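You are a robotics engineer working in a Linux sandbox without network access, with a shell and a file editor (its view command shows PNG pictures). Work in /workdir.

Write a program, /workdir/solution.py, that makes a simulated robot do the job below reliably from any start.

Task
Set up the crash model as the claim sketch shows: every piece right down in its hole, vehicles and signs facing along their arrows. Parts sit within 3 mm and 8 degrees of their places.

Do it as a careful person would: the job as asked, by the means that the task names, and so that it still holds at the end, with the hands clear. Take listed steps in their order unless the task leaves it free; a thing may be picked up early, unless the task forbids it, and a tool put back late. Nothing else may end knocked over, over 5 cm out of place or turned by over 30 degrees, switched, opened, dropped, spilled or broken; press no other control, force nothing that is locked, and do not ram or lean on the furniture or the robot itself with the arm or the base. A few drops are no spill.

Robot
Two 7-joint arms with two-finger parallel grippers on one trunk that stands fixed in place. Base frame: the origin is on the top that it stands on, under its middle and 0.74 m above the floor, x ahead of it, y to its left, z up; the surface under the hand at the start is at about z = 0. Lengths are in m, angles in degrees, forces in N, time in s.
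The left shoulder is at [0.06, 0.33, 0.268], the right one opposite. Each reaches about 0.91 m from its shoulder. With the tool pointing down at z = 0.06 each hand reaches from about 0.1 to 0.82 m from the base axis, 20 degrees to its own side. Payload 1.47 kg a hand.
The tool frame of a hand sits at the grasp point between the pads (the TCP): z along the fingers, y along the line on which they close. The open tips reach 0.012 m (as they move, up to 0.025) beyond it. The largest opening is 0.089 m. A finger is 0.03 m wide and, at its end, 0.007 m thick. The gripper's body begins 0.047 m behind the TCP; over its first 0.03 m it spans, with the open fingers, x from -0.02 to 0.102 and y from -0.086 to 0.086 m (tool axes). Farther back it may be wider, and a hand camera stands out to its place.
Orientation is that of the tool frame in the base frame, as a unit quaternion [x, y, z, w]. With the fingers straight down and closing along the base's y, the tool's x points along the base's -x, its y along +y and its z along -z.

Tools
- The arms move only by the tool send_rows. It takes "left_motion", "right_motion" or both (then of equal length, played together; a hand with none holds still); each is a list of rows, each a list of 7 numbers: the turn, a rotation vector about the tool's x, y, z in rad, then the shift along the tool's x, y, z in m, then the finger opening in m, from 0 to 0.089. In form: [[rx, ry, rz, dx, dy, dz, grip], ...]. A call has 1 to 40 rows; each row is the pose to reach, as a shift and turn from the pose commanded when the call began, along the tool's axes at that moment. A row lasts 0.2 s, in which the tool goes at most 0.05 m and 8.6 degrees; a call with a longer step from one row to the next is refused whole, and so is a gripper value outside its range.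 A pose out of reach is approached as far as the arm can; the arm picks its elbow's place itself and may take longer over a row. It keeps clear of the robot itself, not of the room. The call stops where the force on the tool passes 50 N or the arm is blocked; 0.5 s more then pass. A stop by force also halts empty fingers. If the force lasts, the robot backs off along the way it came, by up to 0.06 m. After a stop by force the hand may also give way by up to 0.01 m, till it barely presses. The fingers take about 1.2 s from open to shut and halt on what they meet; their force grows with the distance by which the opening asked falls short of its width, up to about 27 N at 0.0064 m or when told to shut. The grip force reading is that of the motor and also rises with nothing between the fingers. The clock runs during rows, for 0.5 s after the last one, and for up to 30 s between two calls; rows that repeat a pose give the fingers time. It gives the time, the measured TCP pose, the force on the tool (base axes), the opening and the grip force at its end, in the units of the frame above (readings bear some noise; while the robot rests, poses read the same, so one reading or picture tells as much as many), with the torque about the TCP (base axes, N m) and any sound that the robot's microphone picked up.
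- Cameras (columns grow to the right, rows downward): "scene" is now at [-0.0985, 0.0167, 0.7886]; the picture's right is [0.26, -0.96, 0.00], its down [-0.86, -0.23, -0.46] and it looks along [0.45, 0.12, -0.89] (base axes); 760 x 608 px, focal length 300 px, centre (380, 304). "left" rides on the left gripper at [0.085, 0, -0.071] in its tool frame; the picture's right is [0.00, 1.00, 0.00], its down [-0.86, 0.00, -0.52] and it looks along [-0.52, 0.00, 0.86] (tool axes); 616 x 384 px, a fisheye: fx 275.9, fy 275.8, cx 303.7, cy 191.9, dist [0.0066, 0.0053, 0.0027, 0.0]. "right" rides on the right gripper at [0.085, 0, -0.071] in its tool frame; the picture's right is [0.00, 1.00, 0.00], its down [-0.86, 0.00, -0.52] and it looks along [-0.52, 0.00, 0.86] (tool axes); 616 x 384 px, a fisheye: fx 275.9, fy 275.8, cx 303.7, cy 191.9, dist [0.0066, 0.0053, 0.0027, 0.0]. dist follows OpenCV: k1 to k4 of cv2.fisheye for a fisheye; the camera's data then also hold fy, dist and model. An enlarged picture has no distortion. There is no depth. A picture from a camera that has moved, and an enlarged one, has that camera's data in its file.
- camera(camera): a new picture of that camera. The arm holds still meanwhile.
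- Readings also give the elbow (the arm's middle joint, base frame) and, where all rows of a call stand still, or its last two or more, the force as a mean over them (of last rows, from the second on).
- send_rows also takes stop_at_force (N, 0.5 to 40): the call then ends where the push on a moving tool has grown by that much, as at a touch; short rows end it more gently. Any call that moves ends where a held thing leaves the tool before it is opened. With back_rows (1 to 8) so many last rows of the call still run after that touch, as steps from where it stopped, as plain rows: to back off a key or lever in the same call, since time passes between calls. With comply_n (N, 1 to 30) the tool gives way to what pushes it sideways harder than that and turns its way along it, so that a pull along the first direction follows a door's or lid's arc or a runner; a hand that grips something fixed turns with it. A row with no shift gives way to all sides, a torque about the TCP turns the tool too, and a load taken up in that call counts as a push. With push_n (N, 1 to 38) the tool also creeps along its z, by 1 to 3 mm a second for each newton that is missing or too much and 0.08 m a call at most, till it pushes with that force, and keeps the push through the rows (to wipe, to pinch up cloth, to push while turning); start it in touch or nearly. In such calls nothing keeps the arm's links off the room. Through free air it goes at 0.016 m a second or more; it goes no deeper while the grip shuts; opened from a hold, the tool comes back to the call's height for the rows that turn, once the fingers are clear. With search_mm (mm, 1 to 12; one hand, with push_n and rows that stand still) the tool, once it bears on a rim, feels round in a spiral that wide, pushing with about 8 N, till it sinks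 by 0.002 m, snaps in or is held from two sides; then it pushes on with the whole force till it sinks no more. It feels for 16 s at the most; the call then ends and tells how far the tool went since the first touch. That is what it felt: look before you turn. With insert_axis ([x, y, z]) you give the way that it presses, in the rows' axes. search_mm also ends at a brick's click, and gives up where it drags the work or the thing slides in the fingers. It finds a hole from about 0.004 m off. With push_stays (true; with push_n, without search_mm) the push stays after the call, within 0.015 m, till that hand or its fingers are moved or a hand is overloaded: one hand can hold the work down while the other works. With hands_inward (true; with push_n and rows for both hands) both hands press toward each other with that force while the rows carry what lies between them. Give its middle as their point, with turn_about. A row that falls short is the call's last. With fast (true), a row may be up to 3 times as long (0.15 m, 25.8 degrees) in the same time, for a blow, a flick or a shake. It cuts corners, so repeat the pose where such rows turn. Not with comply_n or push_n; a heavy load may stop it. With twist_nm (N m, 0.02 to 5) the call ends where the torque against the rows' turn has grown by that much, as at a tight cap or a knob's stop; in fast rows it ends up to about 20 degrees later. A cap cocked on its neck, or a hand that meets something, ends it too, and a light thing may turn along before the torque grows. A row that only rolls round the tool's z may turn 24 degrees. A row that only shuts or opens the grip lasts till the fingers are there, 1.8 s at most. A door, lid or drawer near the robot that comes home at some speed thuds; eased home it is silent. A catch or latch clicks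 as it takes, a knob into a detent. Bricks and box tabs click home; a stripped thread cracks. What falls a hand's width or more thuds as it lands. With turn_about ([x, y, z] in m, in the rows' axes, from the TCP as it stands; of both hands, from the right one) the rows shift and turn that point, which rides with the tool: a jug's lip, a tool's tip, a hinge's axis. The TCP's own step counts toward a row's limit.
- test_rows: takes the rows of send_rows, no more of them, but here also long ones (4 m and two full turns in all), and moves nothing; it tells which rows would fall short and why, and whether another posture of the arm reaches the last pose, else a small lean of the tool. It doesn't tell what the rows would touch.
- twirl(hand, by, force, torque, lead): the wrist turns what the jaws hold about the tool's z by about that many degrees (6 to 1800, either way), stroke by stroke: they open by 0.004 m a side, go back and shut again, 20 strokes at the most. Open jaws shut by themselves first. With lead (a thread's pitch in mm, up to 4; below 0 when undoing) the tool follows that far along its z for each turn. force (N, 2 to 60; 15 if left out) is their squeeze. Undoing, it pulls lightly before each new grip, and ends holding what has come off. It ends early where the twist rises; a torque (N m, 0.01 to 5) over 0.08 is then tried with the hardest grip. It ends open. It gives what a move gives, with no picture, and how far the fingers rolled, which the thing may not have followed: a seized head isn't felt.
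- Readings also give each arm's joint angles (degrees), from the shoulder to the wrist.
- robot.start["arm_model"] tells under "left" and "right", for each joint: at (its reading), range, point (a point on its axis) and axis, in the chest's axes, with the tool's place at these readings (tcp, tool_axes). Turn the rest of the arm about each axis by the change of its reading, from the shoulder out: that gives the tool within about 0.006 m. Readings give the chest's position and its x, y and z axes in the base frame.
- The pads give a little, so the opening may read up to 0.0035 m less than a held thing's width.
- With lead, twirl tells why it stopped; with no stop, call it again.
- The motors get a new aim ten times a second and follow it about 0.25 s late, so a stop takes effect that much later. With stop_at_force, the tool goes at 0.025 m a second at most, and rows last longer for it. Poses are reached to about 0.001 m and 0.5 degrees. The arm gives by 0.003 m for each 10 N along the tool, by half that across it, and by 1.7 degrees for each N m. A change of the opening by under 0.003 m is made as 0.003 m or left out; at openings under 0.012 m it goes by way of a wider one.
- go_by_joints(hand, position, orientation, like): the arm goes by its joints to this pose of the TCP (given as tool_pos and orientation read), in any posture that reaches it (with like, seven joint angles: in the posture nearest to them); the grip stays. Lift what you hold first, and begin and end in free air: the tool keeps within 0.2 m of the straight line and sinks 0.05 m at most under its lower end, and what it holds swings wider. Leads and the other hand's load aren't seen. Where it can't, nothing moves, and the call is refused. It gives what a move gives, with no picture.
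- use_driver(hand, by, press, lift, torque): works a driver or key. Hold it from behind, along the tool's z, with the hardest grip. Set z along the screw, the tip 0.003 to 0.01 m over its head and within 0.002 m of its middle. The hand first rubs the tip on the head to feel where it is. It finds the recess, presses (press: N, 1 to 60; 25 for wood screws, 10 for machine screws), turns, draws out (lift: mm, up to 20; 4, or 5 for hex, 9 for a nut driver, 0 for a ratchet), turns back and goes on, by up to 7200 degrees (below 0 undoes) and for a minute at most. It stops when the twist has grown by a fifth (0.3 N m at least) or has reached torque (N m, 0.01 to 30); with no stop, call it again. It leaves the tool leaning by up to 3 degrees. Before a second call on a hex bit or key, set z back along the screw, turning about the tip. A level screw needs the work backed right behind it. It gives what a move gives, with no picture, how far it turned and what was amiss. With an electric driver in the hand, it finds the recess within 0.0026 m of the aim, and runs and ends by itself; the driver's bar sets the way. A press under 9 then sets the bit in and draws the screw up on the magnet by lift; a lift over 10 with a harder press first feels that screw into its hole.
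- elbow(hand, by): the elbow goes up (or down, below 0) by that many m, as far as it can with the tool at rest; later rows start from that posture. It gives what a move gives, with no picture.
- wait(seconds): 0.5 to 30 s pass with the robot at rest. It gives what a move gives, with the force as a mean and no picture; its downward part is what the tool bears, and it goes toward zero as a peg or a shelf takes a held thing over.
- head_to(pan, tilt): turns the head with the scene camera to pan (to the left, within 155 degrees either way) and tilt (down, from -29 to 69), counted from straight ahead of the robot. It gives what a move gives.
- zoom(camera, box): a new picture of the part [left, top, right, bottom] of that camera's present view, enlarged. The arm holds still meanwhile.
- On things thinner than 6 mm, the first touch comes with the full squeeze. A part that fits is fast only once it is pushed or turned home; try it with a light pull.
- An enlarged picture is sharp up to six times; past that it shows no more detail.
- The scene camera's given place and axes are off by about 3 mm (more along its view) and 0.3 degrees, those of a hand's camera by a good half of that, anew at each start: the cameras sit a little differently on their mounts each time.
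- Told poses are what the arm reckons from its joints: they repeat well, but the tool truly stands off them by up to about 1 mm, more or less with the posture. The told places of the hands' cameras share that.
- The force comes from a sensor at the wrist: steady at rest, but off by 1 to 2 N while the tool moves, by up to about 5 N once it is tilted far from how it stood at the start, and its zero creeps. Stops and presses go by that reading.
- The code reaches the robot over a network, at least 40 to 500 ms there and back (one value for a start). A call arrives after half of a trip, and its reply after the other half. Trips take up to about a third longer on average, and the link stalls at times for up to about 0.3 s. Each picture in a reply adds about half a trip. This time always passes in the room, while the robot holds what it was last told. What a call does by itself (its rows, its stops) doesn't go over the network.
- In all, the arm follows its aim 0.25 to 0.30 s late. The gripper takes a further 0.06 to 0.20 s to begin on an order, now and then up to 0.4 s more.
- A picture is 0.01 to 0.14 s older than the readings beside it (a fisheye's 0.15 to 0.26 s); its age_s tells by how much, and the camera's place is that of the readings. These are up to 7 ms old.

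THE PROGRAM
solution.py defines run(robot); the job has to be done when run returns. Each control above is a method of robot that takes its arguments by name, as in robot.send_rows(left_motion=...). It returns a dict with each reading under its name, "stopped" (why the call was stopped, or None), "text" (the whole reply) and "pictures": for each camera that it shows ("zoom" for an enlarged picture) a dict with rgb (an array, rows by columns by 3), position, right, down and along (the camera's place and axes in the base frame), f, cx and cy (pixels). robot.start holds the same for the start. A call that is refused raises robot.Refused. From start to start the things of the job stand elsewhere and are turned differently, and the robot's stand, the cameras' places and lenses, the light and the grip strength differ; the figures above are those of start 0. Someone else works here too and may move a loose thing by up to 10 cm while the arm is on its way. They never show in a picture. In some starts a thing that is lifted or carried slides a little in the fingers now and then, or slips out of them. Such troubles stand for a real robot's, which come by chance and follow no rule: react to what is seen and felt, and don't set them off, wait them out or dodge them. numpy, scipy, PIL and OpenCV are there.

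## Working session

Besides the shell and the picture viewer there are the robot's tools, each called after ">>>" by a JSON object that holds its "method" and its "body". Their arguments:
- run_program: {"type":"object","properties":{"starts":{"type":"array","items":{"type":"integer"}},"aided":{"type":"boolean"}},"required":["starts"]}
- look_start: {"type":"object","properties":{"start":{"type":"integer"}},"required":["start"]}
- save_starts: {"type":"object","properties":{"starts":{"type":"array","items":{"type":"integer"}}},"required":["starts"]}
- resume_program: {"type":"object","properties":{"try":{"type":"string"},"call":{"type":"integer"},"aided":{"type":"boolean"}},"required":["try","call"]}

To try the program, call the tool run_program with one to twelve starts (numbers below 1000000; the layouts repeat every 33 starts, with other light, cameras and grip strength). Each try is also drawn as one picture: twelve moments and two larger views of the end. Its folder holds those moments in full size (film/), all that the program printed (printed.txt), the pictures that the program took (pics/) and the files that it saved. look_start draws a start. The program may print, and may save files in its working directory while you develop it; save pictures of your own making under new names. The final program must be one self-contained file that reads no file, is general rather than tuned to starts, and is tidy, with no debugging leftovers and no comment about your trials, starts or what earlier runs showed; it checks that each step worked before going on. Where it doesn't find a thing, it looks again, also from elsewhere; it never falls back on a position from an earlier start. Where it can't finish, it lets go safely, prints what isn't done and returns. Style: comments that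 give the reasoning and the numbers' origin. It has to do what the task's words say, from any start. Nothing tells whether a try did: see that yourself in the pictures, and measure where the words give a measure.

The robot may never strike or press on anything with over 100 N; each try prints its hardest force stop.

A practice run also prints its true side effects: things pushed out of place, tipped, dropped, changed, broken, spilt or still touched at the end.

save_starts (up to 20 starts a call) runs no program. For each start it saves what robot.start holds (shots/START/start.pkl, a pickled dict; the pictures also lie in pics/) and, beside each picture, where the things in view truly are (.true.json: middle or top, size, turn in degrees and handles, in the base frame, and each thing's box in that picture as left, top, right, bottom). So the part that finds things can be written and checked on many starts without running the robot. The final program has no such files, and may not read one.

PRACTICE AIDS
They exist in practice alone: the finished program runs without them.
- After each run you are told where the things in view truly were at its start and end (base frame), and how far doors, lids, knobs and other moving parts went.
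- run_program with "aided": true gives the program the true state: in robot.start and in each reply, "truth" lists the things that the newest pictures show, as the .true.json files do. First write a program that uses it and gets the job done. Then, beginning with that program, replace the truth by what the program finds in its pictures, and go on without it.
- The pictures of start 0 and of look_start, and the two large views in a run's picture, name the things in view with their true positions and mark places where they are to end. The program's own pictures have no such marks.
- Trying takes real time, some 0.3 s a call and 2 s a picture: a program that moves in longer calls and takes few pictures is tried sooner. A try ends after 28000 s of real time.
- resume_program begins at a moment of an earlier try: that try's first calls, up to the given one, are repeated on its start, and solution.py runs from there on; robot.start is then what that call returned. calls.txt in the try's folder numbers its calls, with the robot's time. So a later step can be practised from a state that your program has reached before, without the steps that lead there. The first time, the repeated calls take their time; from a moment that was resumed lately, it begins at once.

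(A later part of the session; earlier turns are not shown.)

```bash
cd /workdir; cat src/b_shapes.py; cat dev/plib.py dev/dbg.py dev/show.py dev/ed.py
```

```text
# ---------------------------------------------------------------- the things of the job

# Colours as the cameras show them on a well lit face.
COLOURS = {
    "red": (165, 32, 35), "blue": (32, 62, 140), "white": (200, 200, 197), "yellow": (195, 160, 25),
    "orange": (205, 92, 25), "pink": (200, 45, 125), "green": (45, 112, 52), "brown": (85, 55, 33),
    "cream": (205, 195, 140), "grey": (128, 130, 135), "peg": (62, 63, 67), "black": (28, 28, 30),
    "wood": (184, 143, 98), "desk": (122, 106, 83), "road": (76, 79, 82), "lawn": (105, 142, 84),
    "paving": (165, 165, 156), "sand": (200, 188, 150), "brick": (150, 70, 54), "pond": (100, 150, 195),
    "paper": (195, 195, 190), "pale road": (135, 137, 142), "pale lawn": (145, 180, 135),
    "pale sand": (195, 183, 158), "pale paving": (180, 181, 180),
}
COLOUR_INDEX = {name: index for index, name in enumerate(COLOURS)}
UNKNOWN = len(COLOURS)

# All sizes are measured from close pictures. A piece's origin is where its peg's axis meets the
# board when it is right down; z is up. Vehicles point along x and signs face along x.
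PEG_LENGTH = 9 * MM


def peg(top=0.0):
    return "peg", np.vstack([box((-4, 4), (-4, 4), (-7.6, top)), box((-2.8, 2.8), (-2.8, 2.8), (-9,))])


def vehicle(colour, length, waist, cabin, roof, pillars, extra=()):
    """`cabin`: x of its rear and front at the waist, then at the roof. `pillars`: x between side windows."""
    end = length / 2
    rear, front, roof_rear, roof_front = cabin
    body = [(-end, 3), (end, 3), (end, waist - 3.2), (end - 7.1, waist), (-end, waist)]
    house = [(rear, waist), (front, waist), (roof_front, roof), (roof_rear, roof)]
    parts = [peg(3), (colour, bevelled(prism(body, (-13, 13)), 0.9)),
             (colour, bevelled(prism(house, (-12.05, 12.05)), 0.9)), *extra]
    sill, lintel = waist + 2.15, roof - 2.25

    def wall(z):
        return np.interp(z, (waist, roof), (rear, roof_rear)), np.interp(z, (waist, roof), (front, roof_front))

    for which, out in ((0, -0.2), (1, 0.2)):        # rear window and windscreen
        glass = [(wall(z)[which] + k * out, z) for z in (waist + 1.3, lintel) for k in (1, -1)]
        parts.append(("black", prism(glass, (-10, 10))))
    low, high = ([wall(z)[0] + 2, *pillars, wall(z)[1] - 1.9] for z in (sill, lintel))
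    for k in range(len(pillars) + 1):
        pane = [(low[k] + 0.95, sill), (low[k + 1] - 0.95, sill), (high[k + 1] - 0.95, lintel), (high[k] + 0.95, lintel)]
        parts.append(("black", prism(pane, (-12.2, 12.2))))
    for x, side in product((-0.31 * length, 0.31 * length), (1, -1)):
        for shade, radius, ys in (("black", 5.46, (9.75, 13.8)), ("grey", 3, (13.5, 14.1))):
            disc = lathe((radius, side * ys[0]), (radius, side * ys[1]), sides=14)
            parts.append((shade, disc[:, [0, 2, 1]] + (x, 0, 5.45)))
    for side in (1, -1):
        parts.append(("cream", box((end - 1, end + 0.4), (side * 5.6, side * 10.7), (waist - 7.3, waist - 4.5))))
    return Shape(parts)


def post(colour, height, *parts):
    return Shape([peg(), (colour, lathe((6.9, 0), (6.9, 8.1), (2.3, 10.4))), (colour, lathe((2.3, 10.3), (2.3, height))),
                  *parts])


def sign(outline, *faces):
    """A plate with this outline (y, z about its middle, 52 mm up); `faces`: (colour, share) on its front."""
    def plate(share, xs):
        return prism(np.array(outline) * share, xs)[:, [1, 0, 2]] + (0, 0, 52.1)
    print_ = [(colour, plate(share, (2.4, 2.65 + 0.05 * k))) for k, (colour, share) in enumerate(faces)]
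    return post("grey", 54 + min(z for _, z in outline), ("grey", plate(1, (-2.6, 2.6))), *print_)


def hydrant():
    nozzle = lathe((2.3, -7.4), (2.3, 7.4), sides=12)
    return Shape([peg(), ("red", lathe((7.9, 0), (7.9, 2.1), (5.9, 3))), ("red", lathe((5.9, 2.5), (5.9, 17.9))),
                  ("red", lathe((5.9, 17.7), (6.9, 18.8), (4.4, 23.7), (1, 26))),
                  ("red", nozzle[:, [2, 0, 1]] + (0, 0, 13.9)), ("red", nozzle[:, [0, 2, 1]] + (0, 0, 13.9))], 0.7)


SHAPES = {
    "car": vehicle("red", 68, 13.9, (-24.1, 14.8, -17.6, 6.3), 23, (-5.5,)),
    "pickup": vehicle("blue", 74, 15.9, (-5.8, 18.8, -4.9, 12.1), 26.9, (),
                      [("black", box((-34.1, -8.1), (-10.5, 10.5), (15, 16.2)))]),
    "van": vehicle("white", 72, 16.9, (-35.9, 25.6, -35.1, 17.4), 30, (-17.7, -0.35)),
    "bus": vehicle("yellow", 87.9, 17.95, (-43.95, 30.9, -43.7, 28.1), 33.95, np.arange(6) * 10.27 - 33.6),
    "marker": post("pink", 39, ("pink", lathe((2.3, 37.5), (6.9, 37.9), (6.9, 50), (3.9, 53)))),
    "hydrant": hydrant(),
    "barrel": Shape([peg(), ("black", lathe((9, 0), (9, 3.05))), ("orange", lathe((7.55, 3.05), (7.5, 22.1), (6.7, 23))),
                     ("white", lathe((7.77, 8.1), (7.77, 11.15))), ("white", lathe((7.77, 15.15), (7.77, 18.2)))], 0.7),
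    "stop sign": sign(lathe((14.35, 0), sides=8)[:, :2], ("red", 0.9)),
    "speed sign": sign(grid((-11.1, 11.1), (-13.1, 13.1)), ("black", 0.98), ("white", 0.91)),
    "school sign": sign([(17, 0), (0, 17), (-17, 0), (0, -17)], ("black", 0.98), ("yellow", 0.9)),
    "tree": post("brown", 23, ("green", lathe((6.2, 21.6), (13.4, 26), (15.3, 31), (16.1, 38), (15.3, 45), (12.8, 51),
                                              (8.2, 56), (3.6, 59.3)))),
    "lamp": post("black", 54.2, ("cream", lathe((6.65, 54.2), (6.65, 64.3))),
                 ("black", lathe((6.8, 64.3), (6.8, 66.1), (1.2, 72)))),
}

# The board's and the sketch's map share axes: x to the right and y up on the sketch. Rows: x, y, turn.
HOLES = [(-110, 105, 0), (-150, 70, 0), (-66, 70, 0), (-22, 88, 0), (22, 88, 0), (110, 105, 0), (72, 70, 0),
         (150, 70, 0), (12, 32, 0), (-110, 22, 0), (125, 22, 0), (-110, -22, 0), (-40, -22, 0), (33, -30, 15),
         (125, -22, 0), (-150, -70, 0), (-66, -70, 0), (-110, -105, 0), (22, -105, 0), (72, -70, 0),
         (150, -70, 0), (125, -105, 0)]
HOLE_POSES = np.array([pose(turn(Z * a * DEG), (x * MM, y * MM, 0)) for x, y, a in HOLES])
BOARD_TOP, HOLDER_TOP = 20 * MM, 18 * MM


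def street_map(road, lawn, paving, sand):
    """The crossing as rectangles (colour, xs, ys, layer); a higher layer is printed over a lower."""
    patches = [(road, (-180, 180), (-135, 135), 0)]
    for ground, sx, sy in ((lawn, -1, 1), (paving, 1, 1), (sand, -1, -1), (lawn, 1, -1)):
        patches += [("white", (45.05 * sx, 180 * sx), (45.05 * sy, 135 * sy), 1),
                    (ground, (54.2 * sx, 180 * sx), (54.2 * sy, 135 * sy), 2)]
    patches += [("white", (53.9, 72.25), (y - 3.42, y + 3.42), 1) for y in np.arange(-3, 4) * 12.22]
    for s in (1, -1):
        patches += [("white", (-43.15 * s, -2.85 * s), (54.25 * s, 57.7 * s), 1),
                    ("yellow", (-0.96, 0.96), (60 * s, 135 * s), 1)]
        patches += [("yellow", (75 * s, 180 * s), ys, 1) for ys in ((0.85, 2.5), (-2.3, -0.68))]
    return patches


def printed(patches):
    return [(colour, box(xs, ys, (-0.01, 0.01 + 0.01 * layer))) for colour, xs, ys, layer in patches]


def board_shape():
    patches = street_map("road", "lawn", "paving", "sand") + [("brick", (130.1, 176.2), (92.15, 130.3), 3)]
    pond = np.vstack([lathe((14, -0.01), (14, 0.04), sides=12) + (x, y, 0) for x in (-161, -144) for y in (-114.8, -105.6)])
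    return Shape([("paper", box((-180, 180), (-135, 135), (-20, 0))), *printed(patches), ("pond", pond)], 2.5)


BOARD = board_shape()
# The holes that both holders have.
HOLDER_HOLES = np.array([(3, 95, 0), (-52, 35, 0), (57.5, 35, 0), (5, -25, 0), (57.5, -25, 0), (30, -85, 0)])
HOLDER = Shape([("brown", box((-85, 85), (-120, 120), (-18, 0))), *printed([("wood", (-85, 85), (-120, 120), 0)]),
                *printed([("brown", (x - 4.7, x + 4.7), (y - 4.7, y + 4.7), 1) for x, y, _ in HOLDER_HOLES])], 3)

# The sketch and the leaflet are A3 sheets that lean back. A stand's origin is on the desk under the
# middle of the sheet's lower edge. The map is printed at 0.9 of the board's size.
SHEET = pose(turn(X * 60 * DEG), Z * 3 * MM)
MAP = SHEET @ pose(position=Y * 130 * MM) @ np.diag([0.9, 0.9, 1, 1])
PAPER = ("paper", carry(SHEET, box((-210, 210), (0, 299), (-2, 0)) * MM) / MM)
MAP_COLOURS = ("pale road", "pale lawn", "pale paving", "pale sand")
MAP_PRINT = [(colour, carry(MAP, points * MM) / MM) for colour, points in printed(street_map(*MAP_COLOURS))]
SKETCH, LEAFLET = Shape([PAPER, *MAP_PRINT], 4), Shape([PAPER], 4)
# Paper alone would match any white thing behind the desk; the desk before it pins it down.
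LEAFLET_AND_DESK = Shape([PAPER, ("desk", box((-240, 240), (-45, 40), (-1, 0)))])


def arrow(tail, tip, head, width):
    """Shaft and head of an arrow along x."""
    return [grid((tail, tip - head), (-0.18 * width, 0.18 * width)), [(tip - head, -width / 2), (tip - head, width / 2), (tip, 0)]]


def symbol(kind):
    """How the sketch draws a kind, heading along x: points (mm on the map) and their colours."""
    disc = lathe((8.5, 0))[:, :2]
    colour, outline = {
        "car": ("red", None), "pickup": ("blue", None), "van": ("white", None), "bus": ("yellow", None),
        "marker": ("pink", disc), "hydrant": ("red", disc), "barrel": ("orange", disc), "tree": ("green", disc),
        "lamp": ("black", disc), "stop sign": ("red", lathe((11.4, 0), sides=8)[:, :2]),
        "speed sign": ("white", grid((-8, 8), (-8, 8))), "school sign": ("yellow", [(11, 0), (0, 11), (-11, 0), (0, -11)]),
    }[kind]
    if outline is None:
        end = SHAPES[kind].corners[:, 0].max() / MM
        ink = "white" if colour in ("red", "blue") else "black"
        layers = [(colour, grid((-end, end), (-13.5, 13.5))), *((ink, part) for part in arrow(-20.3, 25.7, 12.3, 17))]
    else:
        layers = [*(("black", part) for part in arrow(0, 27, 9, 12) if "sign" in kind), (colour, outline)]
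    flat = Shape([(shade, prism(part, (0, 1 + k))[:, [0, 2, 1]]) for k, (shade, part) in enumerate(layers)])
    points = grid(np.arange(-45, 46.0), np.arange(-14, 15.0), (0,)) * MM
    which = flat.cast(points + Z, -Z)[1]
    return points[which >= 0], flat.colours[which[which >= 0]]
exec(open('/workdir/dev/t16.py').read().split("if __name__")[0])
W=pickle.load(open('runs/012_start1/world.pkl','rb'))
def at(run,n):
    rig,v=restore(run,n); w=rig.world; w.places=[Place(w.board,T,k) for h,T,k in W['places']]
    for p in w.pieces:
        for pl in w.places:
            if p.T is not None and pl.kind==p.kind and norm((p.T-pl.T)[:3,3])<0.003: p.place=pl
    for h,(k,held) in v.d['held'].items():
        if k:
            a=rig.arms[h]; p=min((p for p in w.pieces if p.kind==k),key=lambda p:norm((p.T-a.tool@held)[:3,3])); a.hold(p,held); a.grip=0
    return rig,v
lean=lambda T:np.degrees(np.arccos(-T[2,2]))*(-1 if T[2,0]<0 else 1)


import pickle as _pickle, time as _time  #dbg
np.set_printoptions(precision=2, suppress=True, linewidth=170)  #dbg
_N = [0]  #dbg
def log(*a):  #dbg
    with open("log.txt", "a") as f: print("[%.0f]" % _time.process_time(), *a, file=f)  #dbg
def keep(rig, view, picture):  #dbg
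    _N[0] += 1  #dbg
    w = rig.world  #dbg
    things = [(t.kind, t.T, t.measured) for t in [w.board, *w.holders, w.sketch, w.leaflet, *w.pieces]]  #dbg
    st = {k: v for k, v in rig.state.items() if k not in ("pictures", "text", "arm_model")}  #dbg
    pic = dict(picture, rgb=cv2.imencode(".png", picture["rgb"])[1])  #dbg
    held = {h: (a.load.kind if a.load else None, a.held) for h, a in rig.arms.items()}  #dbg
    _pickle.dump(dict(pic=pic, camera=view.camera, name=view.name, gain=rig.gains[view.name], things=things, middle=w.middle, state=st, held=held), open("v%03d.pkl" % _N[0], "wb"))  #dbg
    log("  picture", _N[0], view.name, "t=%.0f" % rig.state["time_s"])  #dbg
_NAMES={'model car':'car','model pickup':'pickup','model van':'van','model bus':'bus','impact marker':'marker','model hydrant':'hydrant','model barrel':'barrel','stop sign':'stop sign','speed limit sign':'speed sign','school sign':'school sign','model tree':'tree','model street lamp':'lamp'}  #dbg
def compare(rig, piece):  #dbg
    ts = [t for t in rig.state.get("truth") or [] if _NAMES.get(t["name"]) == piece.kind]  #dbg
    if ts:  #dbg
        t = min(ts, key=lambda t: norm(piece.centre - t["centre"])); m = 90 if is_round(piece.kind) else 360  #dbg
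        log("      truth: err", ((piece.centre - t["centre"]) / MM).round(1), "yaw %.0f" % ((yaw_of(piece.T) / DEG + 90 * (piece.kind in SIGNS) - t["yaw"] + m / 2) % m - m / 2), "tilt %.0f/%d" % (np.arccos(min(piece.T[2, 2], 1)) / DEG, t["tilt"]), "z", t["centre"][2])  #dbg
def describe(p):  #dbg
    lean = lambda T: np.degrees(np.arccos(min(1, -T[2, 2]))) * (-1 if T[2, 0] < 0 else 1)  #dbg
    tip = carry(p.grip, Z * fingertip(p.width)) / MM  #dbg
    return '%s up %.2f %s w%.0f tip %s lean %.0f/%.0f cost %.1f -> %s' % (p.piece.kind, p.piece.T[2, 2], p.arm.hand, p.width / MM, tip.round(0), lean(p.piece.T @ p.grip), lean(p.place.T @ p.grip), p.cost, 'OWN' if p.place.kind else 'hole' if p.place.slab else 'flat %s' % p.place.T[2, :3].round(1))  #dbg
exec(open('/workdir/dev/lib.py').read())
# usage: show.py run n1 n2 ... [-c cols] [-s scale] [-w]
import argparse
a=argparse.ArgumentParser(); a.add_argument('run'); a.add_argument('n',nargs='+'); a.add_argument('-c',type=int,default=3); a.add_argument('-s',type=float,default=0.8); a.add_argument('-p',action='store_true'); a=a.parse_args()
ims=[]
for n in a.n:
    run=a.run
    if ':' in n: run,n=n.split(':')
    rig,v=restore(run,int(n))
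    items=[] if a.p else [(t.shape,t.T) for t in rig.world.known()]
    for h,(k,held) in v.d['held'].items():
        if k and held is not None and not a.p: items.append((SHAPES[k],rig.arms[h].tool@held))
    im=wire(v,items,0.75)
    if v.name!='scene': im=im[::-1,::-1].copy()
    im=cv2.resize(im,None,fx=a.s,fy=a.s,interpolation=cv2.INTER_AREA); cv2.putText(im,'%s %s'%(n,v.name),(5,18),0,0.6,(0,255,255),2); ims.append(im)
mont(ims,a.c)
def sub(f,a,b):
    f='/workdir/src/'+f; s=open(f).read(); assert s.count(a)==1,(f,s.count(a),a); open(f,'w').write(s.replace(a,b))
```

```bash
cd /workdir; grep -n "school" runs/017_start5/log.txt | cut -c1-200 | head -30; sed -n 172,186p runs/017_start5/log.txt | cut -c1-200; ls runs/017_start5 | head -20
```

```text
33:[4] read school sign (150, 70, 0) 0 match 0.87 lead 6225
60:[40]   found school sign scene 0.74 [ 440. -247.   39.] up 1.00
181:[67]   examined school sign as school sign 0.93 [ 450.4 -253.7   39.1] moved 12.0 up 1.00 gap 0.1 plain
607:[131] MOVE school sign up 1.00 left w5 tip [ 0.  2. 40.] lean -10/-10 cost 2.4 -> OWN t=821
611:[132]   examined school sign as school sign 0.87 [ 445.5 -248.1   39.2] moved 7.4 up 1.00 gap 0.1 
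615:[132]   replan school sign up 1.00 left w5 tip [ 0. -2. 40.] lean -10/-10 cost 0.7 -> OWN
620:[132]   put school sign up 1.00 left w5 tip [ 1. -2. 40.] lean -10/-10 cost 0.1 -> OWN
636:[132]   sits? school sign left share 0.85 [-0.19 -0.16 -0.35] [-0.33 -0.   -0.41]
764:[144]   sits? school sign scene share 0.76 [-0.19  0.04 -0.  ] [ 0.12 -0.19  0.09]
[65]   examined van as van 0.91 [ 336.7 -250.1   19.6] moved 3.7 up 0.94 gap 0.2 plain
[65]     rival 0.36
[65]   picture 40 right t=209
[65]     refit holder share 0.89 [-1.91  0.99 -0.04] [ 0.61 -0.03  0.08]
[65]   examined barrel as barrel 0.96 [ 279.1 -204.9   16.1] moved 3.5 up 1.00 gap 0.1 plain
[65]     rival 0.00
[65]     trued 0.96 -> 0.95 [-0.   -0.   -0.13]
[65]   posture off [ 2. -0. -2. -0. -1.  0.  1.] links 100 mm
[65]   picture 41 right t=218
[67]   examined school sign as school sign 0.93 [ 450.4 -253.7   39.1] moved 12.0 up 1.00 gap 0.1 plain
[67]     rival 0.26
[67]     trued 0.93 -> 0.93 [ 0.02  0.02 -0.03]
[69] MOVE car up 1.00 left w24 tip [10.  0. 24.] lean -40/-40 cost 6.9 -> OWN t=218
[69]   posture off [ 18.  -1. -11.  -0.  -6.   0.   7.] links 100 mm
[69]   posture off [ 15.   0. -15.  -1.  -3.   1.   3.] links 90 mm
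calls.txt
film
film.png
log.txt
pics
printed.txt
solution.py
v001.pkl
v002.pkl
v003.pkl
v004.pkl
v005.pkl
v006.pkl
v007.pkl
v008.pkl
v009.pkl
v010.pkl
v011.pkl
v012.pkl
v013.pkl
```

```bash
cd /workdir; sed -n 604,640p runs/017_start5/log.txt | cut -c1-200; python dev/show.py 017_start5 41 118 119 120 121 122 -c 3 -s 0.8
```

```text
[126]     refit holder share 0.69 [2.87 0.3  0.59] [ 0.3  -0.22  0.13]
[126]   sits? speed sign left share 0.90 [-0.12  0.02 -0.04] [ 0.03 -0.12  0.5 ]
[126]       truth: err [ 1.1 -0.1 -0.6] yaw 1 tilt 0/0 z 0.048
[131] MOVE school sign up 1.00 left w5 tip [ 0.  2. 40.] lean -10/-10 cost 2.4 -> OWN t=821
[131]   posture off [-17.   3.  28.  -0. -23.   1.  11.] links 100 mm
[131]   bearings left [-2.08 -0.49 -1.29] 0.5 deg
[131]   picture 118 left t=832
[132]   examined school sign as school sign 0.87 [ 445.5 -248.1   39.2] moved 7.4 up 1.00 gap 0.1 
[132]     rival 0.94
[132]     trued 0.87 -> 0.89 [ 0.06  0.03 -0.12]
[132]       truth: err [-0.4  1.8  0.1] yaw 180 tilt 0/0 z 0.039
[132]   replan school sign up 1.00 left w5 tip [ 0. -2. 40.] lean -10/-10 cost 0.7 -> OWN
[132]   gripped True gap 5.2 of 5.0 off [ 0.27 -0.77 -0.01]
[132]   picture 119 left t=842
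[132]   in hand: share 0.84 moved [ 0.66 -0.57  0.21] [0.04 0.65 0.28]
[132]       truth: err [-0.2  1.   0.1] yaw -179 tilt 1/0 z 0.084
[132]   put school sign up 1.00 left w5 tip [ 1. -2. 40.] lean -10/-10 cost 0.1 -> OWN
[132]   posture off [-41.   3.  42.   0.  -6.  -0.   5.] links 100 mm
[132]   picture 120 left t=847
[132]   in hand: share 0.84 moved [-0.46  0.68 -0.33] [ 0.05  0.62 -0.29]
[132]       truth: err [1.2 0.  0.4] yaw -180 tilt 1/1 z 0.134
[132]     refit board share 0.92 [-0.24  0.18 -0.16] [ 0.15  0.12 -0.1 ]
[132]   picture 121 left t=852
[132]   in hand: share 0.83 moved [ 0.16  0.21 -0.51] [-0.2  -0.36 -0.05]
[132]       truth: err [ 0.9  0.3 -0.4] yaw 180 tilt 0/1 z 0.07
[132]     refit board share 0.94 [ 0.27 -0.14  0.09] [ 0.07 -0.05 -0.03]
[132]   pushed: left 0.1 drift [  0.13   0.3  -11.31] [ 0.   -0.11 -0.  ] force [-1.9, 1.0, 9.1]
[132]     eased [-0.8  0.2 -0.1] [1.6, -1.7, 1.9]
[132]   bearings left [-0.58  0.93 -0.56] 0.6 deg
[132]   picture 122 left t=863
[132]     refit board share 0.90 [-0.27  0.03 -0.02] [0.01 0.05 0.01]
[132]     refit holder share 0.55 [ 1.1   2.   -0.18] [-0.05 -0.22  0.17]
[132]   sits? school sign left share 0.85 [-0.19 -0.16 -0.35] [-0.33 -0.   -0.41]
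[132]       truth: err [ 1.1 -0.  -0.5] yaw 180 tilt 0/0 z 0.05
[136] MOVE tree up 1.00 left w32 tip [-0. -0. 25.] lean -10/-10 cost 3.5 -> OWN t=863
[136]   posture off [-7.  0.  7.  0. -2. -0.  2.] links 100 mm
[136]   bearings left [-0.63 -0.25 -1.76] 0.3 deg
```

View /workdir/v/m.png

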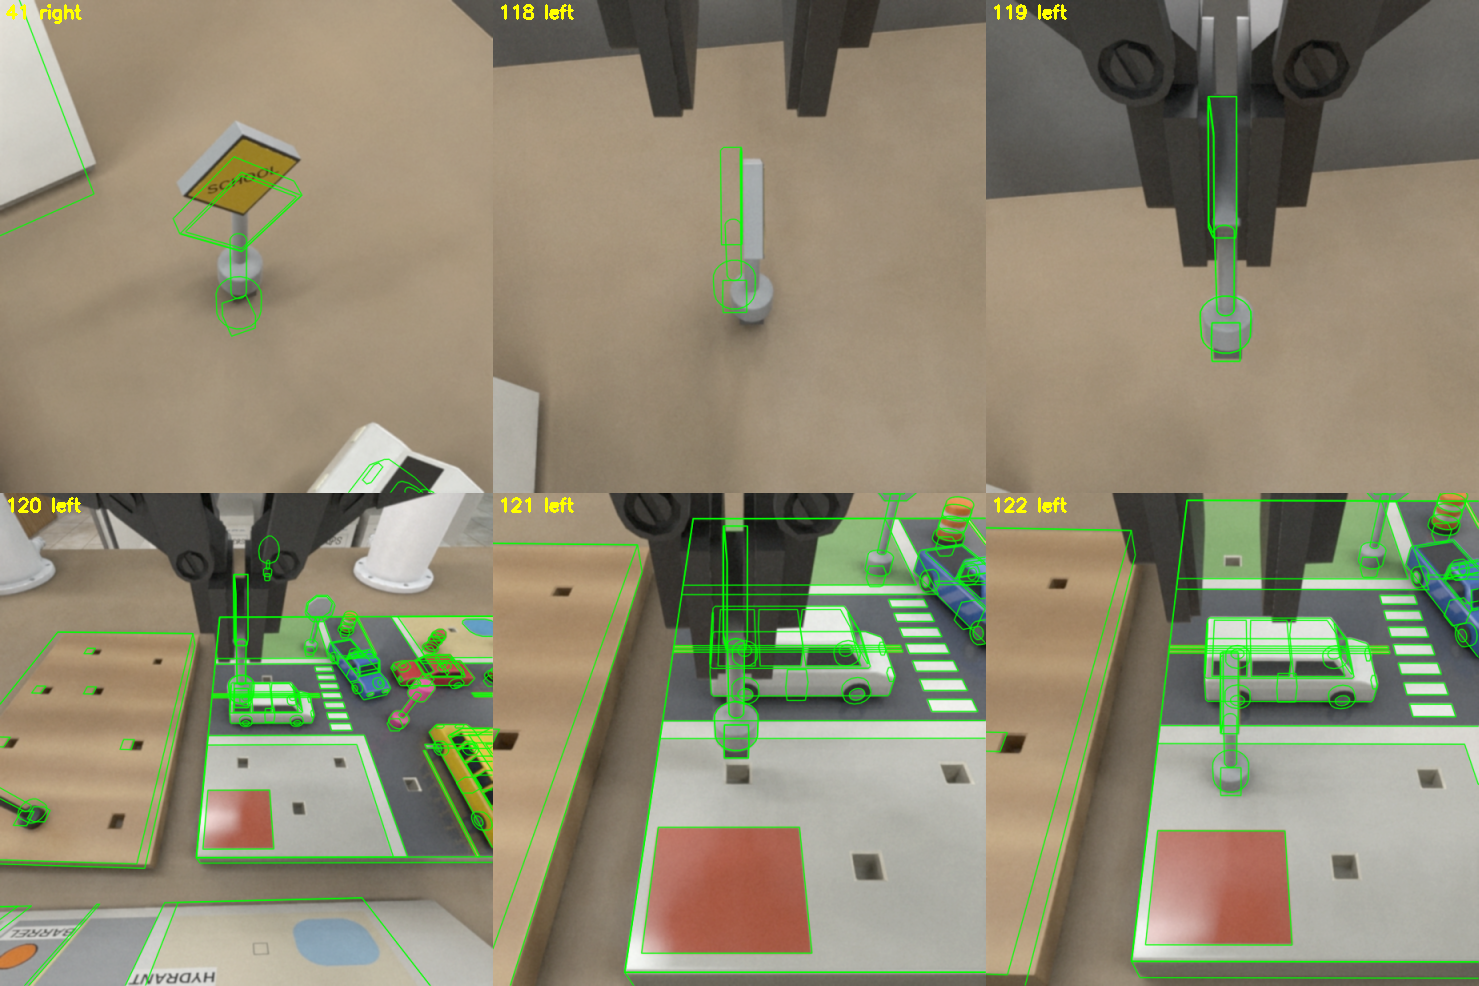

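```bash
cd /workdir; for r in runs/017_start*; do echo $r; grep -h "pads" $r/log.txt; done; grep -h "truth: err" runs/017_start5/log.txt | head -40 | cut -c1-100; cat src/c_vision.py | sed -n 1,140p
```

```text
runs/017_start0
[3] pads left [-0.55  1.81 -1.1 ] shares 0.72 0.91 [352.08 119.73  20.  ]
[3] pads right [-0.25 -1.2  -0.36] shares 0.74 0.90 [351.31 119.99  20.  ]
[66] SETBACK Setback("the car didn't come between the pads") 
runs/017_start19
[3] pads left [-0.27 -1.44 -1.61] shares 0.74 0.91 [349.96 120.49  20.  ]
[3] pads right [ 1.41  1.09 -0.2 ] shares 0.73 0.92 [350.12 119.11  20.  ]
runs/017_start2
[3] pads left [-0.31  0.25  0.3 ] shares 0.76 0.93 [300.66  20.35  20.  ]
[3] pads right [2.55 0.53 0.05] shares 0.72 0.92 [300.13  19.77  20.  ]
runs/017_start27
[3] pads left [-0.06  1.29 -0.57] shares 0.74 0.89 [349.98  20.42  20.  ]
[3] pads right [ 2.99 -0.42 -0.39] shares 0.74 0.91 [350.63  19.99  20.  ]
runs/017_start3
[3] pads left [ 1.52 -0.74  0.07] shares 0.74 0.88 [351.25  19.87  20.  ]
[3] pads right [ 2.47  0.35 -2.8 ] shares 0.73 0.90 [350.91  18.58  20.  ]
runs/017_start4
[3] pads left [ 4.27 -0.62 -0.62] shares 0.69 0.90 [299.73  69.94  20.  ]
[3] pads right [ 1.07 -0.74  0.39] shares 0.75 0.87 [301.18  69.39  20.  ]
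[113] SETBACK Setback("the car didn't come between the pads") 
runs/017_start5
[3] pads left [-0.75 -1.44  2.19] shares 0.77 0.94 [350.82 220.72  20.  ]
[3] pads right [-6.27 -1.78  4.44] shares 0.49 0.93 [345.54 221.94  20.  ]
[109] SETBACK Setback("the barrel didn't come between the pads") 
[70]       truth: err [ 1.3 -0.1 -0.9] yaw 0 tilt 0/0 z 0.016
[70]       truth: err [ 1.1 -0.4 -1.3] yaw -0 tilt 0/0 z 0.06
[70]       truth: err [-0.2  1.  -1. ] yaw 1 tilt 1/1 z 0.113
[70]       truth: err [-0.4  1.  -0.5] yaw 0 tilt 0/1 z 0.047
[70]       truth: err [-1.3  1.3 -0.8] yaw -0 tilt 0/0 z 0.027
[73]       truth: err [-1.5 -3.  -0.3] yaw 0 tilt 0/0 z 0.018
[74]       truth: err [-1.3 -2.  -1.1] yaw -0 tilt 1/1 z 0.064
[74]       truth: err [1.5 0.7 0.4] yaw -0 tilt 1/1 z 0.113
[74]       truth: err [ 1.1  0.8 -0.5] yaw 0 tilt 0/0 z 0.05
[74]       truth: err [1.5 0.6 0.1] yaw -0 tilt 0/0 z 0.029
[77]       truth: err [-3.3 -2.6  1.7] yaw -0 tilt 22/20 z 0.019
[77]       truth: err [-2.2 -1.8  1.3] yaw -0 tilt 20/20 z 0.064
[77]       truth: err [ 0.5 -2.2  1.9] yaw -0 tilt 1/0 z 0.114
[77]       truth: err [ 0.4 -2.4  1.9] yaw -0 tilt 0/0 z 0.05
[77]       truth: err [ 0.1 -2.6  0.2] yaw 0 tilt 0/0 z 0.031
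[82]       truth: err [-0.5  1.  -1.1] yaw -0 tilt 95/94 z 0.014
[85]       truth: err [-0.3  1.1 -1.1] yaw 1 tilt 94/94 z 0.058
[86]       truth: err [ 1.1 -0.1  1.7] yaw 52 tilt 90/90 z 0.128
[86]       truth: err [ 1.5 -0.2  0.9] yaw -160 tilt 90/90 z 0.044
[87]       truth: err [ 0.  -3.1  0.3] yaw -14 tilt 89/90 z 0.044
[87]       truth: err [-0.6 -2.5  0. ] yaw -32 tilt 90/90 z 0.089
[87]       truth: err [-0.6 -0.9 -1.2] yaw -0 tilt 0/0 z 0.122
[87]       truth: err [-1.4 -0.5 -1. ] yaw 0 tilt 0/0 z 0.054
[87]       truth: err [-2.6 -0.9 -1.3] yaw -0 tilt 0/0 z 0.033
[89]       truth: err [ 1.6 -1.4  0.2] yaw -0 tilt 0/0 z 0.04
[90]       truth: err [ 2.4 -0.8  0.2] yaw -0 tilt 0/0 z 0.085
[90]       truth: err [ 1.6 -1.9 -0. ] yaw 1 tilt 1/0 z 0.127
[90]       truth: err [ 1.2 -1.1  0. ] yaw 0 tilt 0/0 z 0.062
[90]       truth: err [ 1.7 -1.1 -0.3] yaw 0 tilt 0/0 z 0.042
[94]       truth: err [-1.3  2.3 -0.2] yaw -0 tilt 0/0 z 0.018
[95]       truth: err [-1.1  2.8  0.6] yaw 0 tilt 1/1 z 0.062
[95]       truth: err [ 1.8  2.  -0.5] yaw -0 tilt 2/2 z 0.113
[96]       truth: err [2.6 1.3 0.3] yaw -0 tilt 0/0 z 0.049
[96]       truth: err [ 0.7  0.8 -1.1] yaw 0 tilt 0/0 z 0.029
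[100]       truth: err [ 0.1 -2.9 -0.2] yaw 27 tilt 0/0 z 0.016
[102]       truth: err [-0.3 -2.8 -1. ] yaw -0 tilt 0/0 z 0.062
[102]       truth: err [ 1.3  0.9 -0. ] yaw -0 tilt 1/0 z 0.112
[102]       truth: err [1.5 1.1 0. ] yaw -0 tilt 1/1 z 0.048
[102]       truth: err [ 0.7  0.9 -0.1] yaw -0 tilt 0/0 z 0.027
[107]       truth: err [ 0.4  1.5 -0.2] yaw -9 tilt 0/0 z 0.016


# ---------------------------------------------------------------- seeing

BINS = (14, 44, 44)


def colour_bins(rgb):
    """Histogram cell by brightness, redness and blueness. Logarithms make shade a mere shift."""
    log = np.log(np.asarray(rgb, np.float32) + 12)
    cells = [(log.mean(-1) - 2.5) / 3.2, (log[..., 0] - log[..., 1] + 1.2) / 3.0, (log[..., 2] - log[..., 1] + 2) / 3.2]
    return np.ravel_multi_index([np.clip(c * n, 0, n - 1).astype(np.int16) for c, n in zip(cells, BINS)], BINS)


def colour_model(index):
    """How a colour may come out under shade, gloss and what is left of a camera's colour cast."""
    random, count = np.random.default_rng(index), 40000
    shade = random.normal(-0.3, 0.65, (count, 1))
    bounce = np.clip(-shade, 0, 1.3) * random.uniform(-0.4, 1.4, (count, 1)).clip(0)        # the desk lights shaded faces warmly
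    light = (np.array(list(COLOURS.values())[index]) / 255) ** 2.2 * np.exp(shade + bounce * [0.17, 0, -0.24])
    light += np.exp(random.normal(-3.7, 1.3, (count, 1))) * (random.random((count, 1)) < 0.3)
    rgb = 255 * light ** (1 / 2.2) * random.normal(1, 0.025, (count, 3)) + random.normal(0, 1.5, (count, 3))
    counts = np.bincount(colour_bins(np.clip(rgb, 0, 255)), minlength=np.prod(BINS)).reshape(BINS)
    return gaussian_filter(counts / count, 0.5).ravel()


@lru_cache(None)
def colour_odds():
    """Log odds of each colour, for each histogram cell, against the surroundings: mostly desk and wood."""
    models = np.array([colour_model(index) for index in range(UNKNOWN)])
    around = 0.5 * models[COLOUR_INDEX["desk"]] + 0.2 * models[COLOUR_INDEX["wood"]] + 0.3 * models.mean(0) + 1e-6
    return np.log(np.clip(0.15 + np.vstack([models, 0.85 * around]) / around, 0, 20)).astype(np.float32)


class View:
    """One enlarged (pinhole) picture and what is known to be in it."""

    CELL = 4        # px to a cell of the depth buffer

    def __init__(self, picture, camera, gain):
        self.camera, self.origin = camera, camera[:3, 3]
        self.f, self.middle = picture["f"], np.array([picture["cx"], picture["cy"]]) - 0.5
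        rgb = picture["rgb"].astype(np.float32)
        self.size = np.array(rgb.shape[1::-1])
        self.rgb, self.halved = cv2.GaussianBlur(rgb, (0, 0), 0.8), cv2.pyrDown(rgb)
        self.drawn = {}
        self.tint(gain)

    def tint(self, gain):
        self.rgb, self.halved = self.rgb * np.float32(gain), self.halved * np.float32(gain)
        self.bins = colour_bins(self.halved).astype(np.int32)
        self.expect([])

    def project(self, points):
        """Pixel and depth of points."""
        local = (points - self.origin) @ self.camera[:3, :3]
        return local[..., :2] / np.maximum(local[..., 2:], 0.01) * self.f + self.middle, local[..., 2]

    def rays(self, pixels):
        """Rays through pixels, scaled to a depth of 1."""
        flat = (np.asarray(pixels, float) - self.middle) / self.f
        return np.concatenate([flat, np.ones_like(flat[..., :1])], -1) @ self.camera[:3, :3].T

    def reaches(self, point, *millimetres):
        """Lengths at a point in px, as far as an edge is to be looked for."""
        return [int(np.clip(mm * MM * self.f / norm(point - self.origin), 2, 24)) for mm in millimetres]

    def sample(self, points):
        """The colours at points, and which of the points show."""
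        pixels, depths = self.project(points)
        colours = cv2.remap(self.rgb, pixels[None].astype(np.float32), None, cv2.INTER_LINEAR)[0]
        return colours, self.shows(pixels, depths)

    def draw(self, shape, T):
        """Depth and colour of a thing for each cell of the picture."""
        key = id(shape), T.tobytes()
        if key not in self.drawn:
            cells = self.size // self.CELL
            depth, colour = np.full(cells[::-1], np.inf, np.float32), np.full(cells[::-1], UNKNOWN, np.int8)
            origin = carry(inverse(T), self.origin)
            for solid in shape.solids:
                pixels, depths = self.project(carry(T, solid.corners))
                low = np.clip(pixels.min(0) // self.CELL, 0, cells).astype(int)
                high = np.clip(pixels.max(0) // self.CELL + 1, 0, cells).astype(int)
                if depths.max() > 0.01 and (high > low).all():
                    part = np.s_[low[1]:high[1], low[0]:high[0]]
                    centres = (grid(range(low[1], high[1]), range(low[0], high[0]))[:, ::-1] + 0.5) * self.CELL - 0.5
                    t = solid.enter(origin, self.rays(centres) @ T[:3, :3]).reshape(depth[part].shape)
                    colour[part][t < depth[part]] = solid.colour
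                    depth[part] = np.minimum(depth[part], t)
            self.drawn[key] = depth, colour, shape
        return self.drawn[key][:2]

    def expect(self, things):
        """Sets the other things, as (shape, pose): they hide what is behind them and explain their colours."""
        depth = np.full((self.size // self.CELL)[::-1], 9, np.float32)
        colour = np.full(depth.shape, UNKNOWN, np.int8)
        for shape, T in things:
            its_depth, its_colour = self.draw(shape, T)
            colour = np.where(its_depth < depth, its_colour, colour)
            depth = np.minimum(depth, its_depth)
        self.depth, self.behind = cv2.erode(depth, np.ones((3, 3))), colour
        self.explained = np.zeros(self.bins.shape, np.float32)
        for index in set(np.unique(colour)) - {UNKNOWN}:
            near = cv2.dilate((colour == index).astype(np.uint8), np.ones((3, 3)))
            near = cv2.resize(near, self.bins.shape[::-1], interpolation=cv2.INTER_NEAREST)
            self.explained = np.maximum(self.explained, near * colour_odds()[index][self.bins])
        self.maps = {}

    def evidence(self, index, blur=0):
        """A colour's log odds over the picture (at half size), less what the expected things account for."""
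        if (index, blur) not in self.maps:
            if blur:
                self.maps[index, blur] = cv2.GaussianBlur(self.evidence(index), (0, 0), blur / 2)
            else:
                self.maps[index, blur] = np.maximum(colour_odds()[index][self.bins] - self.explained, -1.9)
        return self.maps[index, blur]

    def shows(self, pixels, depths, margin=0):
        """Which points lie in the picture and are not hidden by an expected thing."""
        inside = ((pixels >= margin) & (pixels <= self.size - 1 - margin)).all(-1) & (depths > 0.02)
        cells = (np.clip(pixels, 0, self.size // self.CELL * self.CELL - 1) / self.CELL).astype(int)
        slack = 2 * MM + 3 * self.CELL * depths / self.f        # a surface mustn't hide what rests on it
        return inside & (depths < self.depth[cells[..., 1], cells[..., 0]] + slack)

    def colour_score(self, shape, poses, blur=0):
        """For each pose, the evidence summed over what would show of the thing, in px."""
        if len(poses) > 1500:        # spares memory
            return np.concatenate([self.colour_score(shape, poses[k:k + 1500], blur) for k in range(0, len(poses), 1500)])
        centres = carry(poses, shape.centre)
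        towards = np.einsum("nij,ni->nj", poses[:, :3, :3], self.origin - centres)
        used, which = np.unique(np.argmax(towards @ DIRECTIONS.T, 1), return_inverse=True)
        points, colours, areas = (np.array(column) for column in zip(*map(shape.aspect, used)))
        pixels, depths = self.project(carry(poses, points[which]))
        present, layers = np.unique(colours, return_inverse=True)
        stack = np.array([self.evidence(index, blur) for index in present])
        halves = np.clip(pixels / 2 + 0.5, 0, np.array(self.bins.shape[::-1]) - 1).astype(int)
        values = stack[layers.reshape(colours.shape)[which], halves[..., 1], halves[..., 0]]
        return (values * self.shows(pixels, depths)).mean(1) * areas[which] * (self.f / depths.mean(1)) ** 2
```

```bash
cd /workdir; sed -n 1,16p runs/017_start5/log.txt | cut -c1-160; sed -n 140,266p src/c_vision.py; cat dev/lib.py; python dev/show.py 017_start5 2 3 017_start4:2 -c 3 -s 0.8 -p
```

```text
[0]   posture off [ 28.  -2. -17.  -1.  -9.   1.  11.] links 100 mm
[0]   posture off [ 23.  -2. -14.  -0.  -7.   1.   9.] links 100 mm
[1]   picture 1 scene t=20
[2] board (array([345.07, 217.06,  20.19]), 'yaw -90.2 share 0.85')
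[2] sketch (array([504.74, -23.48,   2.34]), 'yaw -88.9 share 0.85')
[2] leaflet (array([517.57, 448.27,   2.65]), 'yaw -90.7 share 0.71')
[3] holder (array([361.02, -74.17,  18.24]), 'yaw -91.5 share 0.90')
[3] holder (array([336.15, 531.77,  18.33]), 'yaw -90.2 share 0.83')
[3]   posture off [-18.  -1.  17.   0.   9.  -0.  -8.] links 100 mm
[3]   bearings left [-0.05  1.01 -0.81] 0.3 deg
[3]   picture 2 left t=28
[3] pads left [-0.75 -1.44  2.19] shares 0.77 0.94 [350.82 220.72  20.  ]
[3]   posture off [ 28.  -2. -17.  -0.  -8.   1.  11.] links 100 mm
[3]   posture off [-24.   3.  34.  -1. -19.   3.  11.] links 100 mm
[3]   bearings left [-0.9 -0.3 -1.1] 0.4 deg
[3]   bearings right [ 0.9  -1.   -0.72] 0.3 deg

    def holder_score(self, poses, margin):
        """For each pose of a holder, by how much its rim is redder than the desk beside it, and its holes darker."""
        def read(picture, points):
            pixels, depths = self.project(carry(poses, points))
            column, row = np.moveaxis(np.clip(pixels, 0, self.size - 1).astype(int), -1, 0)
            return np.where(self.shows(pixels, depths), picture[row, column], np.nan)

        along = np.linspace(-0.8, 0.8, 9)
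        outward = np.repeat([X, -X, Y, -Y], len(along), 0)
        rim = (outward + np.cross(Z, outward) * np.tile(along, 4)[:, None]) * HOLDER.corners.max(0) * (1, 1, 0)
        log_rgb, px = np.log(self.rgb + 12), self.f / np.median(self.project(poses[:, :3, 3])[1])
        warmth = cv2.GaussianBlur(log_rgb[..., 0] - log_rgb[..., 2], (0, 0), 1.5)
        step = read(warmth, rim - margin * outward) - read(warmth, rim + margin * outward - Z * HOLDER_TOP)
        spots = cv2.morphologyEx(log_rgb[..., 0], cv2.MORPH_BLACKHAT, np.ones((int(14 * MM * px) | 1,) * 2))
        spots = cv2.dilate(spots, np.ones((int(1.3 * margin * px) | 1,) * 2))
        # Wood and desk differ by about 0.2 in warmth. A step of twice that is something else.
        return (np.nansum(0.2 - np.abs(np.clip(step, -0.1, 0.4) - 0.2), 1)
                + np.nansum(np.clip(read(spots, HOLDER_HOLES * MM), 0, 0.7), 1))

    def outline(self, shape, T, most):
        """Points on the visible colour borders of a thing: place, outward normal in the picture, solids."""
        rows, owner = shape.edges
        origin = carry(inverse(T), self.origin)
        sight = rows[:, :3] - origin
        pixels, depths = self.project(carry(T, rows[:, :3]))
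        rim = (sight * rows[:, 6:9]).sum(1) * (sight * rows[:, 9:12]).sum(1) < 0
        chosen = np.flatnonzero(rim & self.shows(pixels, depths, 6))
        chosen = chosen[np.linspace(0, len(chosen) - 1, min(len(chosen), 2 * most)).astype(int)]
        rows, owner, pixels, depths = rows[chosen], owner[chosen], pixels[chosen], depths[chosen]
        along = self.project(carry(T, rows[:, :3] + 0.1 * MM * rows[:, 3:6]))[0] - pixels
        normals = unit(along[:, ::-1] * [1, -1])
        inward = np.array([solid.corners.mean(0) for solid in shape.solids])[owner] - rows[:, :3]
        inward = self.project(carry(T, rows[:, :3] + 0.01 * inward))[0] - pixels
        normals *= -np.sign((normals * inward).sum(1))[:, None]
        # Rays 1.5 px to either side tell which colours meet there, and whether the point is covered.
        _, inner = shape.cast(origin, self.rays(pixels - 1.5 * normals) @ T[:3, :3])
        beyond, outer = shape.cast(origin, self.rays(pixels + 1.5 * normals) @ T[:3, :3])
        slack = 1.5 * MM + 4 * depths / self.f
        good = (inner == owner) & (beyond > depths - slack) & (shape.colours[inner] != shape.colours[outer])
        return rows[good, :3], normals[good], inner[good], outer[good]

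    def edges(self, shape, T, reach, most=300):
        """Looks up to `reach` px across the outline for the colour step that suits it best.

        Gives the points (in the thing's frame), their normals, the pixels found, their weights and solids.
        """
        points, normals, inner, outer = self.outline(shape, T, most)
        if len(points) < 3:
            return points[:0], normals[:0], normals[:0], np.zeros(0), inner[:0]
        pixels = self.project(carry(T, points))[0]
        steps = np.arange(-reach - 4, reach + 5)
        lines = (pixels[:, None] + steps[:, None] * normals[:, None]).astype(np.float32)
        sideways = (1.5 * normals[:, None, ::-1] * [1, -1]).astype(np.float32)
        profile = sum(cv2.remap(self.rgb, lines + k * sideways, None, cv2.INTER_LINEAR, borderMode=cv2.BORDER_REPLICATE)
                      for k in (-1, 0, 1)) / 3
        bins = colour_bins(profile)
        odds = colour_odds()
        belongs = np.tanh((odds[shape.colours[inner, None], bins] - odds[shape.colours[outer, None], bins]) / 2)
        suits = (belongs[:, 1:-7] + belongs[:, 2:-6] - belongs[:, 6:-2] - belongs[:, 7:-1]) / 4
        root = np.sqrt(profile + 12)        # evens out the steps in light and in shade
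        slope = norm(root[:, 2:] - root[:, :-2])
        before, here, after = slope[:, 2:-4], slope[:, 3:-3], slope[:, 4:-2]
        merit = 0.5 * np.log(np.minimum(here, 2.0) + 0.05) + 1.5 * suits - (steps[4:-4] / reach) ** 2
        merit[(here < before) | (here < after)] = -np.inf
        best = np.arange(len(points)), merit.argmax(1)
        curve = np.minimum(before[best] - 2 * here[best] + after[best], -1e-6)
        offset = steps[4:-4][best[1]] + np.clip((before[best] - after[best]) / (2 * curve), -0.5, 0.5)
        weight = np.clip((here[best] - 0.15) / 0.5, 0, 1) * np.clip(0.7 + 1.5 * suits[best], 0.1, 1)
        return points, normals, pixels + offset[:, None] * normals, weight * np.isfinite(merit[best]), inner


def stiffness(shift, spin, axes=np.eye(3)):
    """Information matrix of a pose from its spreads along and about the given axes."""
    both = np.kron(np.eye(2), axes)
    return both @ np.diag(1 / np.concatenate([np.broadcast_to(shift, 3), np.broadcast_to(spin, 3)]) ** 2) @ both.T


SWELL = 0.15 * MM       # blur and glare move a whole outline in or out by about this much


def fit_edges(shape, T, view, prior, reaches, anchor=None, gap_below=None):
    """Fits a pose to the edges in a view (Gauss-Newton, with outliers faded out).

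    `prior` is the information that holds it to `anchor` (T if left out). `gap_below` gives a pose's
    gap to what it rests on, and the point of touch. The outline's swell is a seventh unknown, so that
    it isn't taken for nearness. Returns the pose and the share of the outline that met an edge.
    """
    anchor, swell = T if anchor is None else anchor, 0.0
    prior = np.pad(prior, (0, 1)) + np.diag([0] * 6 + [SWELL ** -2])
    for reach in reaches:
        points, normals, targets, weight, inner = view.edges(shape, T, reach)
        roughness = np.where(shape.colours[inner] == COLOUR_INDEX["green"], 0.7, 0.12) * MM        # a tree's crown is lumpy
        for width in (reach, reach / 2, max(reach / 4, 1.0)):
            centre, placed = carry(T, shape.centre), carry(T, points)
            pixels, depths = view.project(placed)
            miss = ((pixels - targets) * normals).sum(1) + swell * view.f / depths
            tip = -((pixels - view.middle) * normals).sum(1, keepdims=True)
            push = np.hstack([view.f * normals, tip]) / depths[:, None] @ view.camera[:3, :3].T
            J = np.column_stack([push, np.cross(placed - centre, push), view.f / depths])
            scatter = np.hypot(0.5, roughness * view.f / depths)
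            w = weight / (1 + (miss / (width * 1.5 * scatter)) ** 2) ** 2
            w /= scatter ** 2 * max(1, len(miss) / 25)        # neighbours err alike: 25 count as independent
            off = np.concatenate([centre - carry(anchor, shape.centre), turn_of(T[:3, :3] @ anchor[:3, :3].T), [swell]])
            H, g = prior + J.T @ (J * w[:, None]), prior @ off + J.T @ (w * miss)
            if gap_below:
                gap, touch = gap_below(T)
                J = np.concatenate([Z, np.cross(touch - centre, Z), [0]])
                w = 1 / (0.7 * MM) ** 2 / (1 + (gap / (6 * MM)) ** 2) ** 2
                H, g = H + w * np.outer(J, J), g + w * gap * J
            step = -np.linalg.solve(H, g)
            T, swell = nudged(T, step[:6], centre), swell + step[6]
    view.swell = swell  #dbg
    return T, np.minimum(2 * weight, 1) @ np.exp(-0.5 * (miss / (1.7 * scatter)) ** 2) / max(len(miss), 20)


def climb(score, shape, T, shift, spin, rounds=3):
    """Improves a pose by a score: random steps of the given spreads, then ever smaller."""
    random = np.random.default_rng(0)
    spread = np.concatenate([np.broadcast_to(shift, 3), np.broadcast_to(spin, 3)])
    for k in range(rounds):
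        steps = random.normal(size=(150, 6)) * spread * 0.6 ** k
        steps[0] = 0
        poses = nudged(T, steps, carry(T, shape.centre))
        scores = score(poses)
        T = poses[np.argmax(scores)]
    return T, scores.max()
import glob,sys,pickle,os
def source(upto='z'):
    return ''.join(open(f).read() for f in sorted(glob.glob('/workdir/src/*.py')) if os.path.basename(f)[0]<=upto)
exec(compile(source(),'/workdir/all.py','exec'))
open('/workdir/all.py','w').write(source())
np.set_printoptions(precision=3,suppress=True,linewidth=170)
sys.path.insert(0,'/workdir/dev')
from mont import mont
NAMES={'model car':'car','model pickup':'pickup','model van':'van','model bus':'bus','impact marker':'marker','model hydrant':'hydrant','model barrel':'barrel','stop sign':'stop sign','speed limit sign':'speed sign','school sign':'school sign','model tree':'tree','model street lamp':'lamp'}
def cam_of(p): return pose(Rotation.from_matrix(np.column_stack([p['right'],p['down'],p['along']])).as_matrix(),p['position'])
def overlay(view,items,scale=1,crop=None,flip=True,reach=3,plain=False):
    im=np.clip(view.rgb,0,255).astype(np.uint8)[:,:,::-1].copy()
    im=(255*(im/255.)**0.75).astype(np.uint8)
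    im=cv2.resize(im,None,fx=scale,fy=scale,interpolation=cv2.INTER_CUBIC)
    allp=[]
    for shape,T in items:
        pts,n,tg,w,inner=view.edges(shape,T,reach)
        px=view.project(carry(T,pts))[0]
        for p,t,ww,nn in zip(px,tg,w,n):
            ok=ww>0.25 and abs((p-t)@nn)<1.3
            q=(p+0.5)*scale-0.5
            cv2.circle(im,(int(q[0]*16),int(q[1]*16)),12,(0,255,0) if ok else (255,0,255),-1,cv2.LINE_AA,4)
        allp.append(view.project(carry(T,shape.corners))[0])
    if crop:
        p=allp[0]; c=((p.min(0)+p.max(0))/2*scale).astype(int); h=int((p.max(0)-p.min(0)).max()*scale*0.58)+4
        im=cv2.getRectSubPix(im,(2*h,2*h),(float(c[0]),float(c[1]))); im=cv2.resize(im,(crop,crop),interpolation=cv2.INTER_AREA if 2*h>crop else cv2.INTER_CUBIC)
    return im[::-1,::-1].copy() if flip else im
import json,time
def rect(v,T,xr,yr,s):
    P=grid(np.arange(yr[1],yr[0],-1/s)-.5/s,np.arange(xr[0],xr[1],1/s)+.5/s,[0])[:,[1,0,2]]*MM
    uv,d=v.project(carry(T,P)); n=int(round((xr[1]-xr[0])*s))
    return cv2.remap(v.rgb,uv.reshape(-1,n,2).astype(np.float32),None,cv2.INTER_LINEAR)
def loadpic(path):
    j=json.load(open(path+'.json')); j={k:(np.array(v) if isinstance(v,list) else v) for k,v in j.items()}; j['rgb']=cv2.imread(path+'.png')[:,:,::-1].copy(); return j
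def wire(v,items,gamma=0.6):
    im=np.clip(v.rgb,0,255).astype(np.uint8)[:,:,::-1].copy(); im=(255*(im/255.)**gamma).astype(np.uint8)
    for sh,T in items:
        for so in sh.solids:
            px,d=v.project(carry(T,so.corners))
            if d.min()>0.012: cv2.polylines(im,[cv2.convexHull((px*16).astype(np.int32))],True,(0,255,0),1,cv2.LINE_AA,4)
    return im
def log(*a): print(*a)
def keep(*a): pass
class FakeRobot:
    class Refused(Exception): pass
    def __init__(s,st): s.start=st
def restore(run,n):
    """rig and view as they were at picture n of a run"""
    d=pickle.load(open('/workdir/runs/%s/v%03d.pkl'%(run,n),'rb')); d['pic']['rgb']=cv2.imdecode(d['pic']['rgb'],1)
    w=World(); rig=Rig(FakeRobot(dict(d['state'],pictures={})),w); w.middle=d['middle']
    for t,(k,T,m) in zip([w.board,*w.holders,w.sketch,w.leaflet,*w.pieces],d['things']): t.T,t.measured=T,m
    v=View(d['pic'],d['camera'],d['gain']); v.name=d['name']; v.body=[(TRUNK,pose())]+[p for a in rig.arms.values() for p in a.parts(v.name)]
    rig.expect(v); v.d=d
    return rig,v
def truth(n):
    out=[]
    for cam in ('scene','left','right'):
        j=json.load(open('/workdir/shots/%d/pics/000_%s.true.json'%(n%33,cam)))
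        for t in (j if isinstance(j,list) else j['things']):
            if not any(t['name']==o['name'] and norm(np.array(t['centre'])-o['centre'])<1e-3 for o in out): out.append(t)
    return out
```

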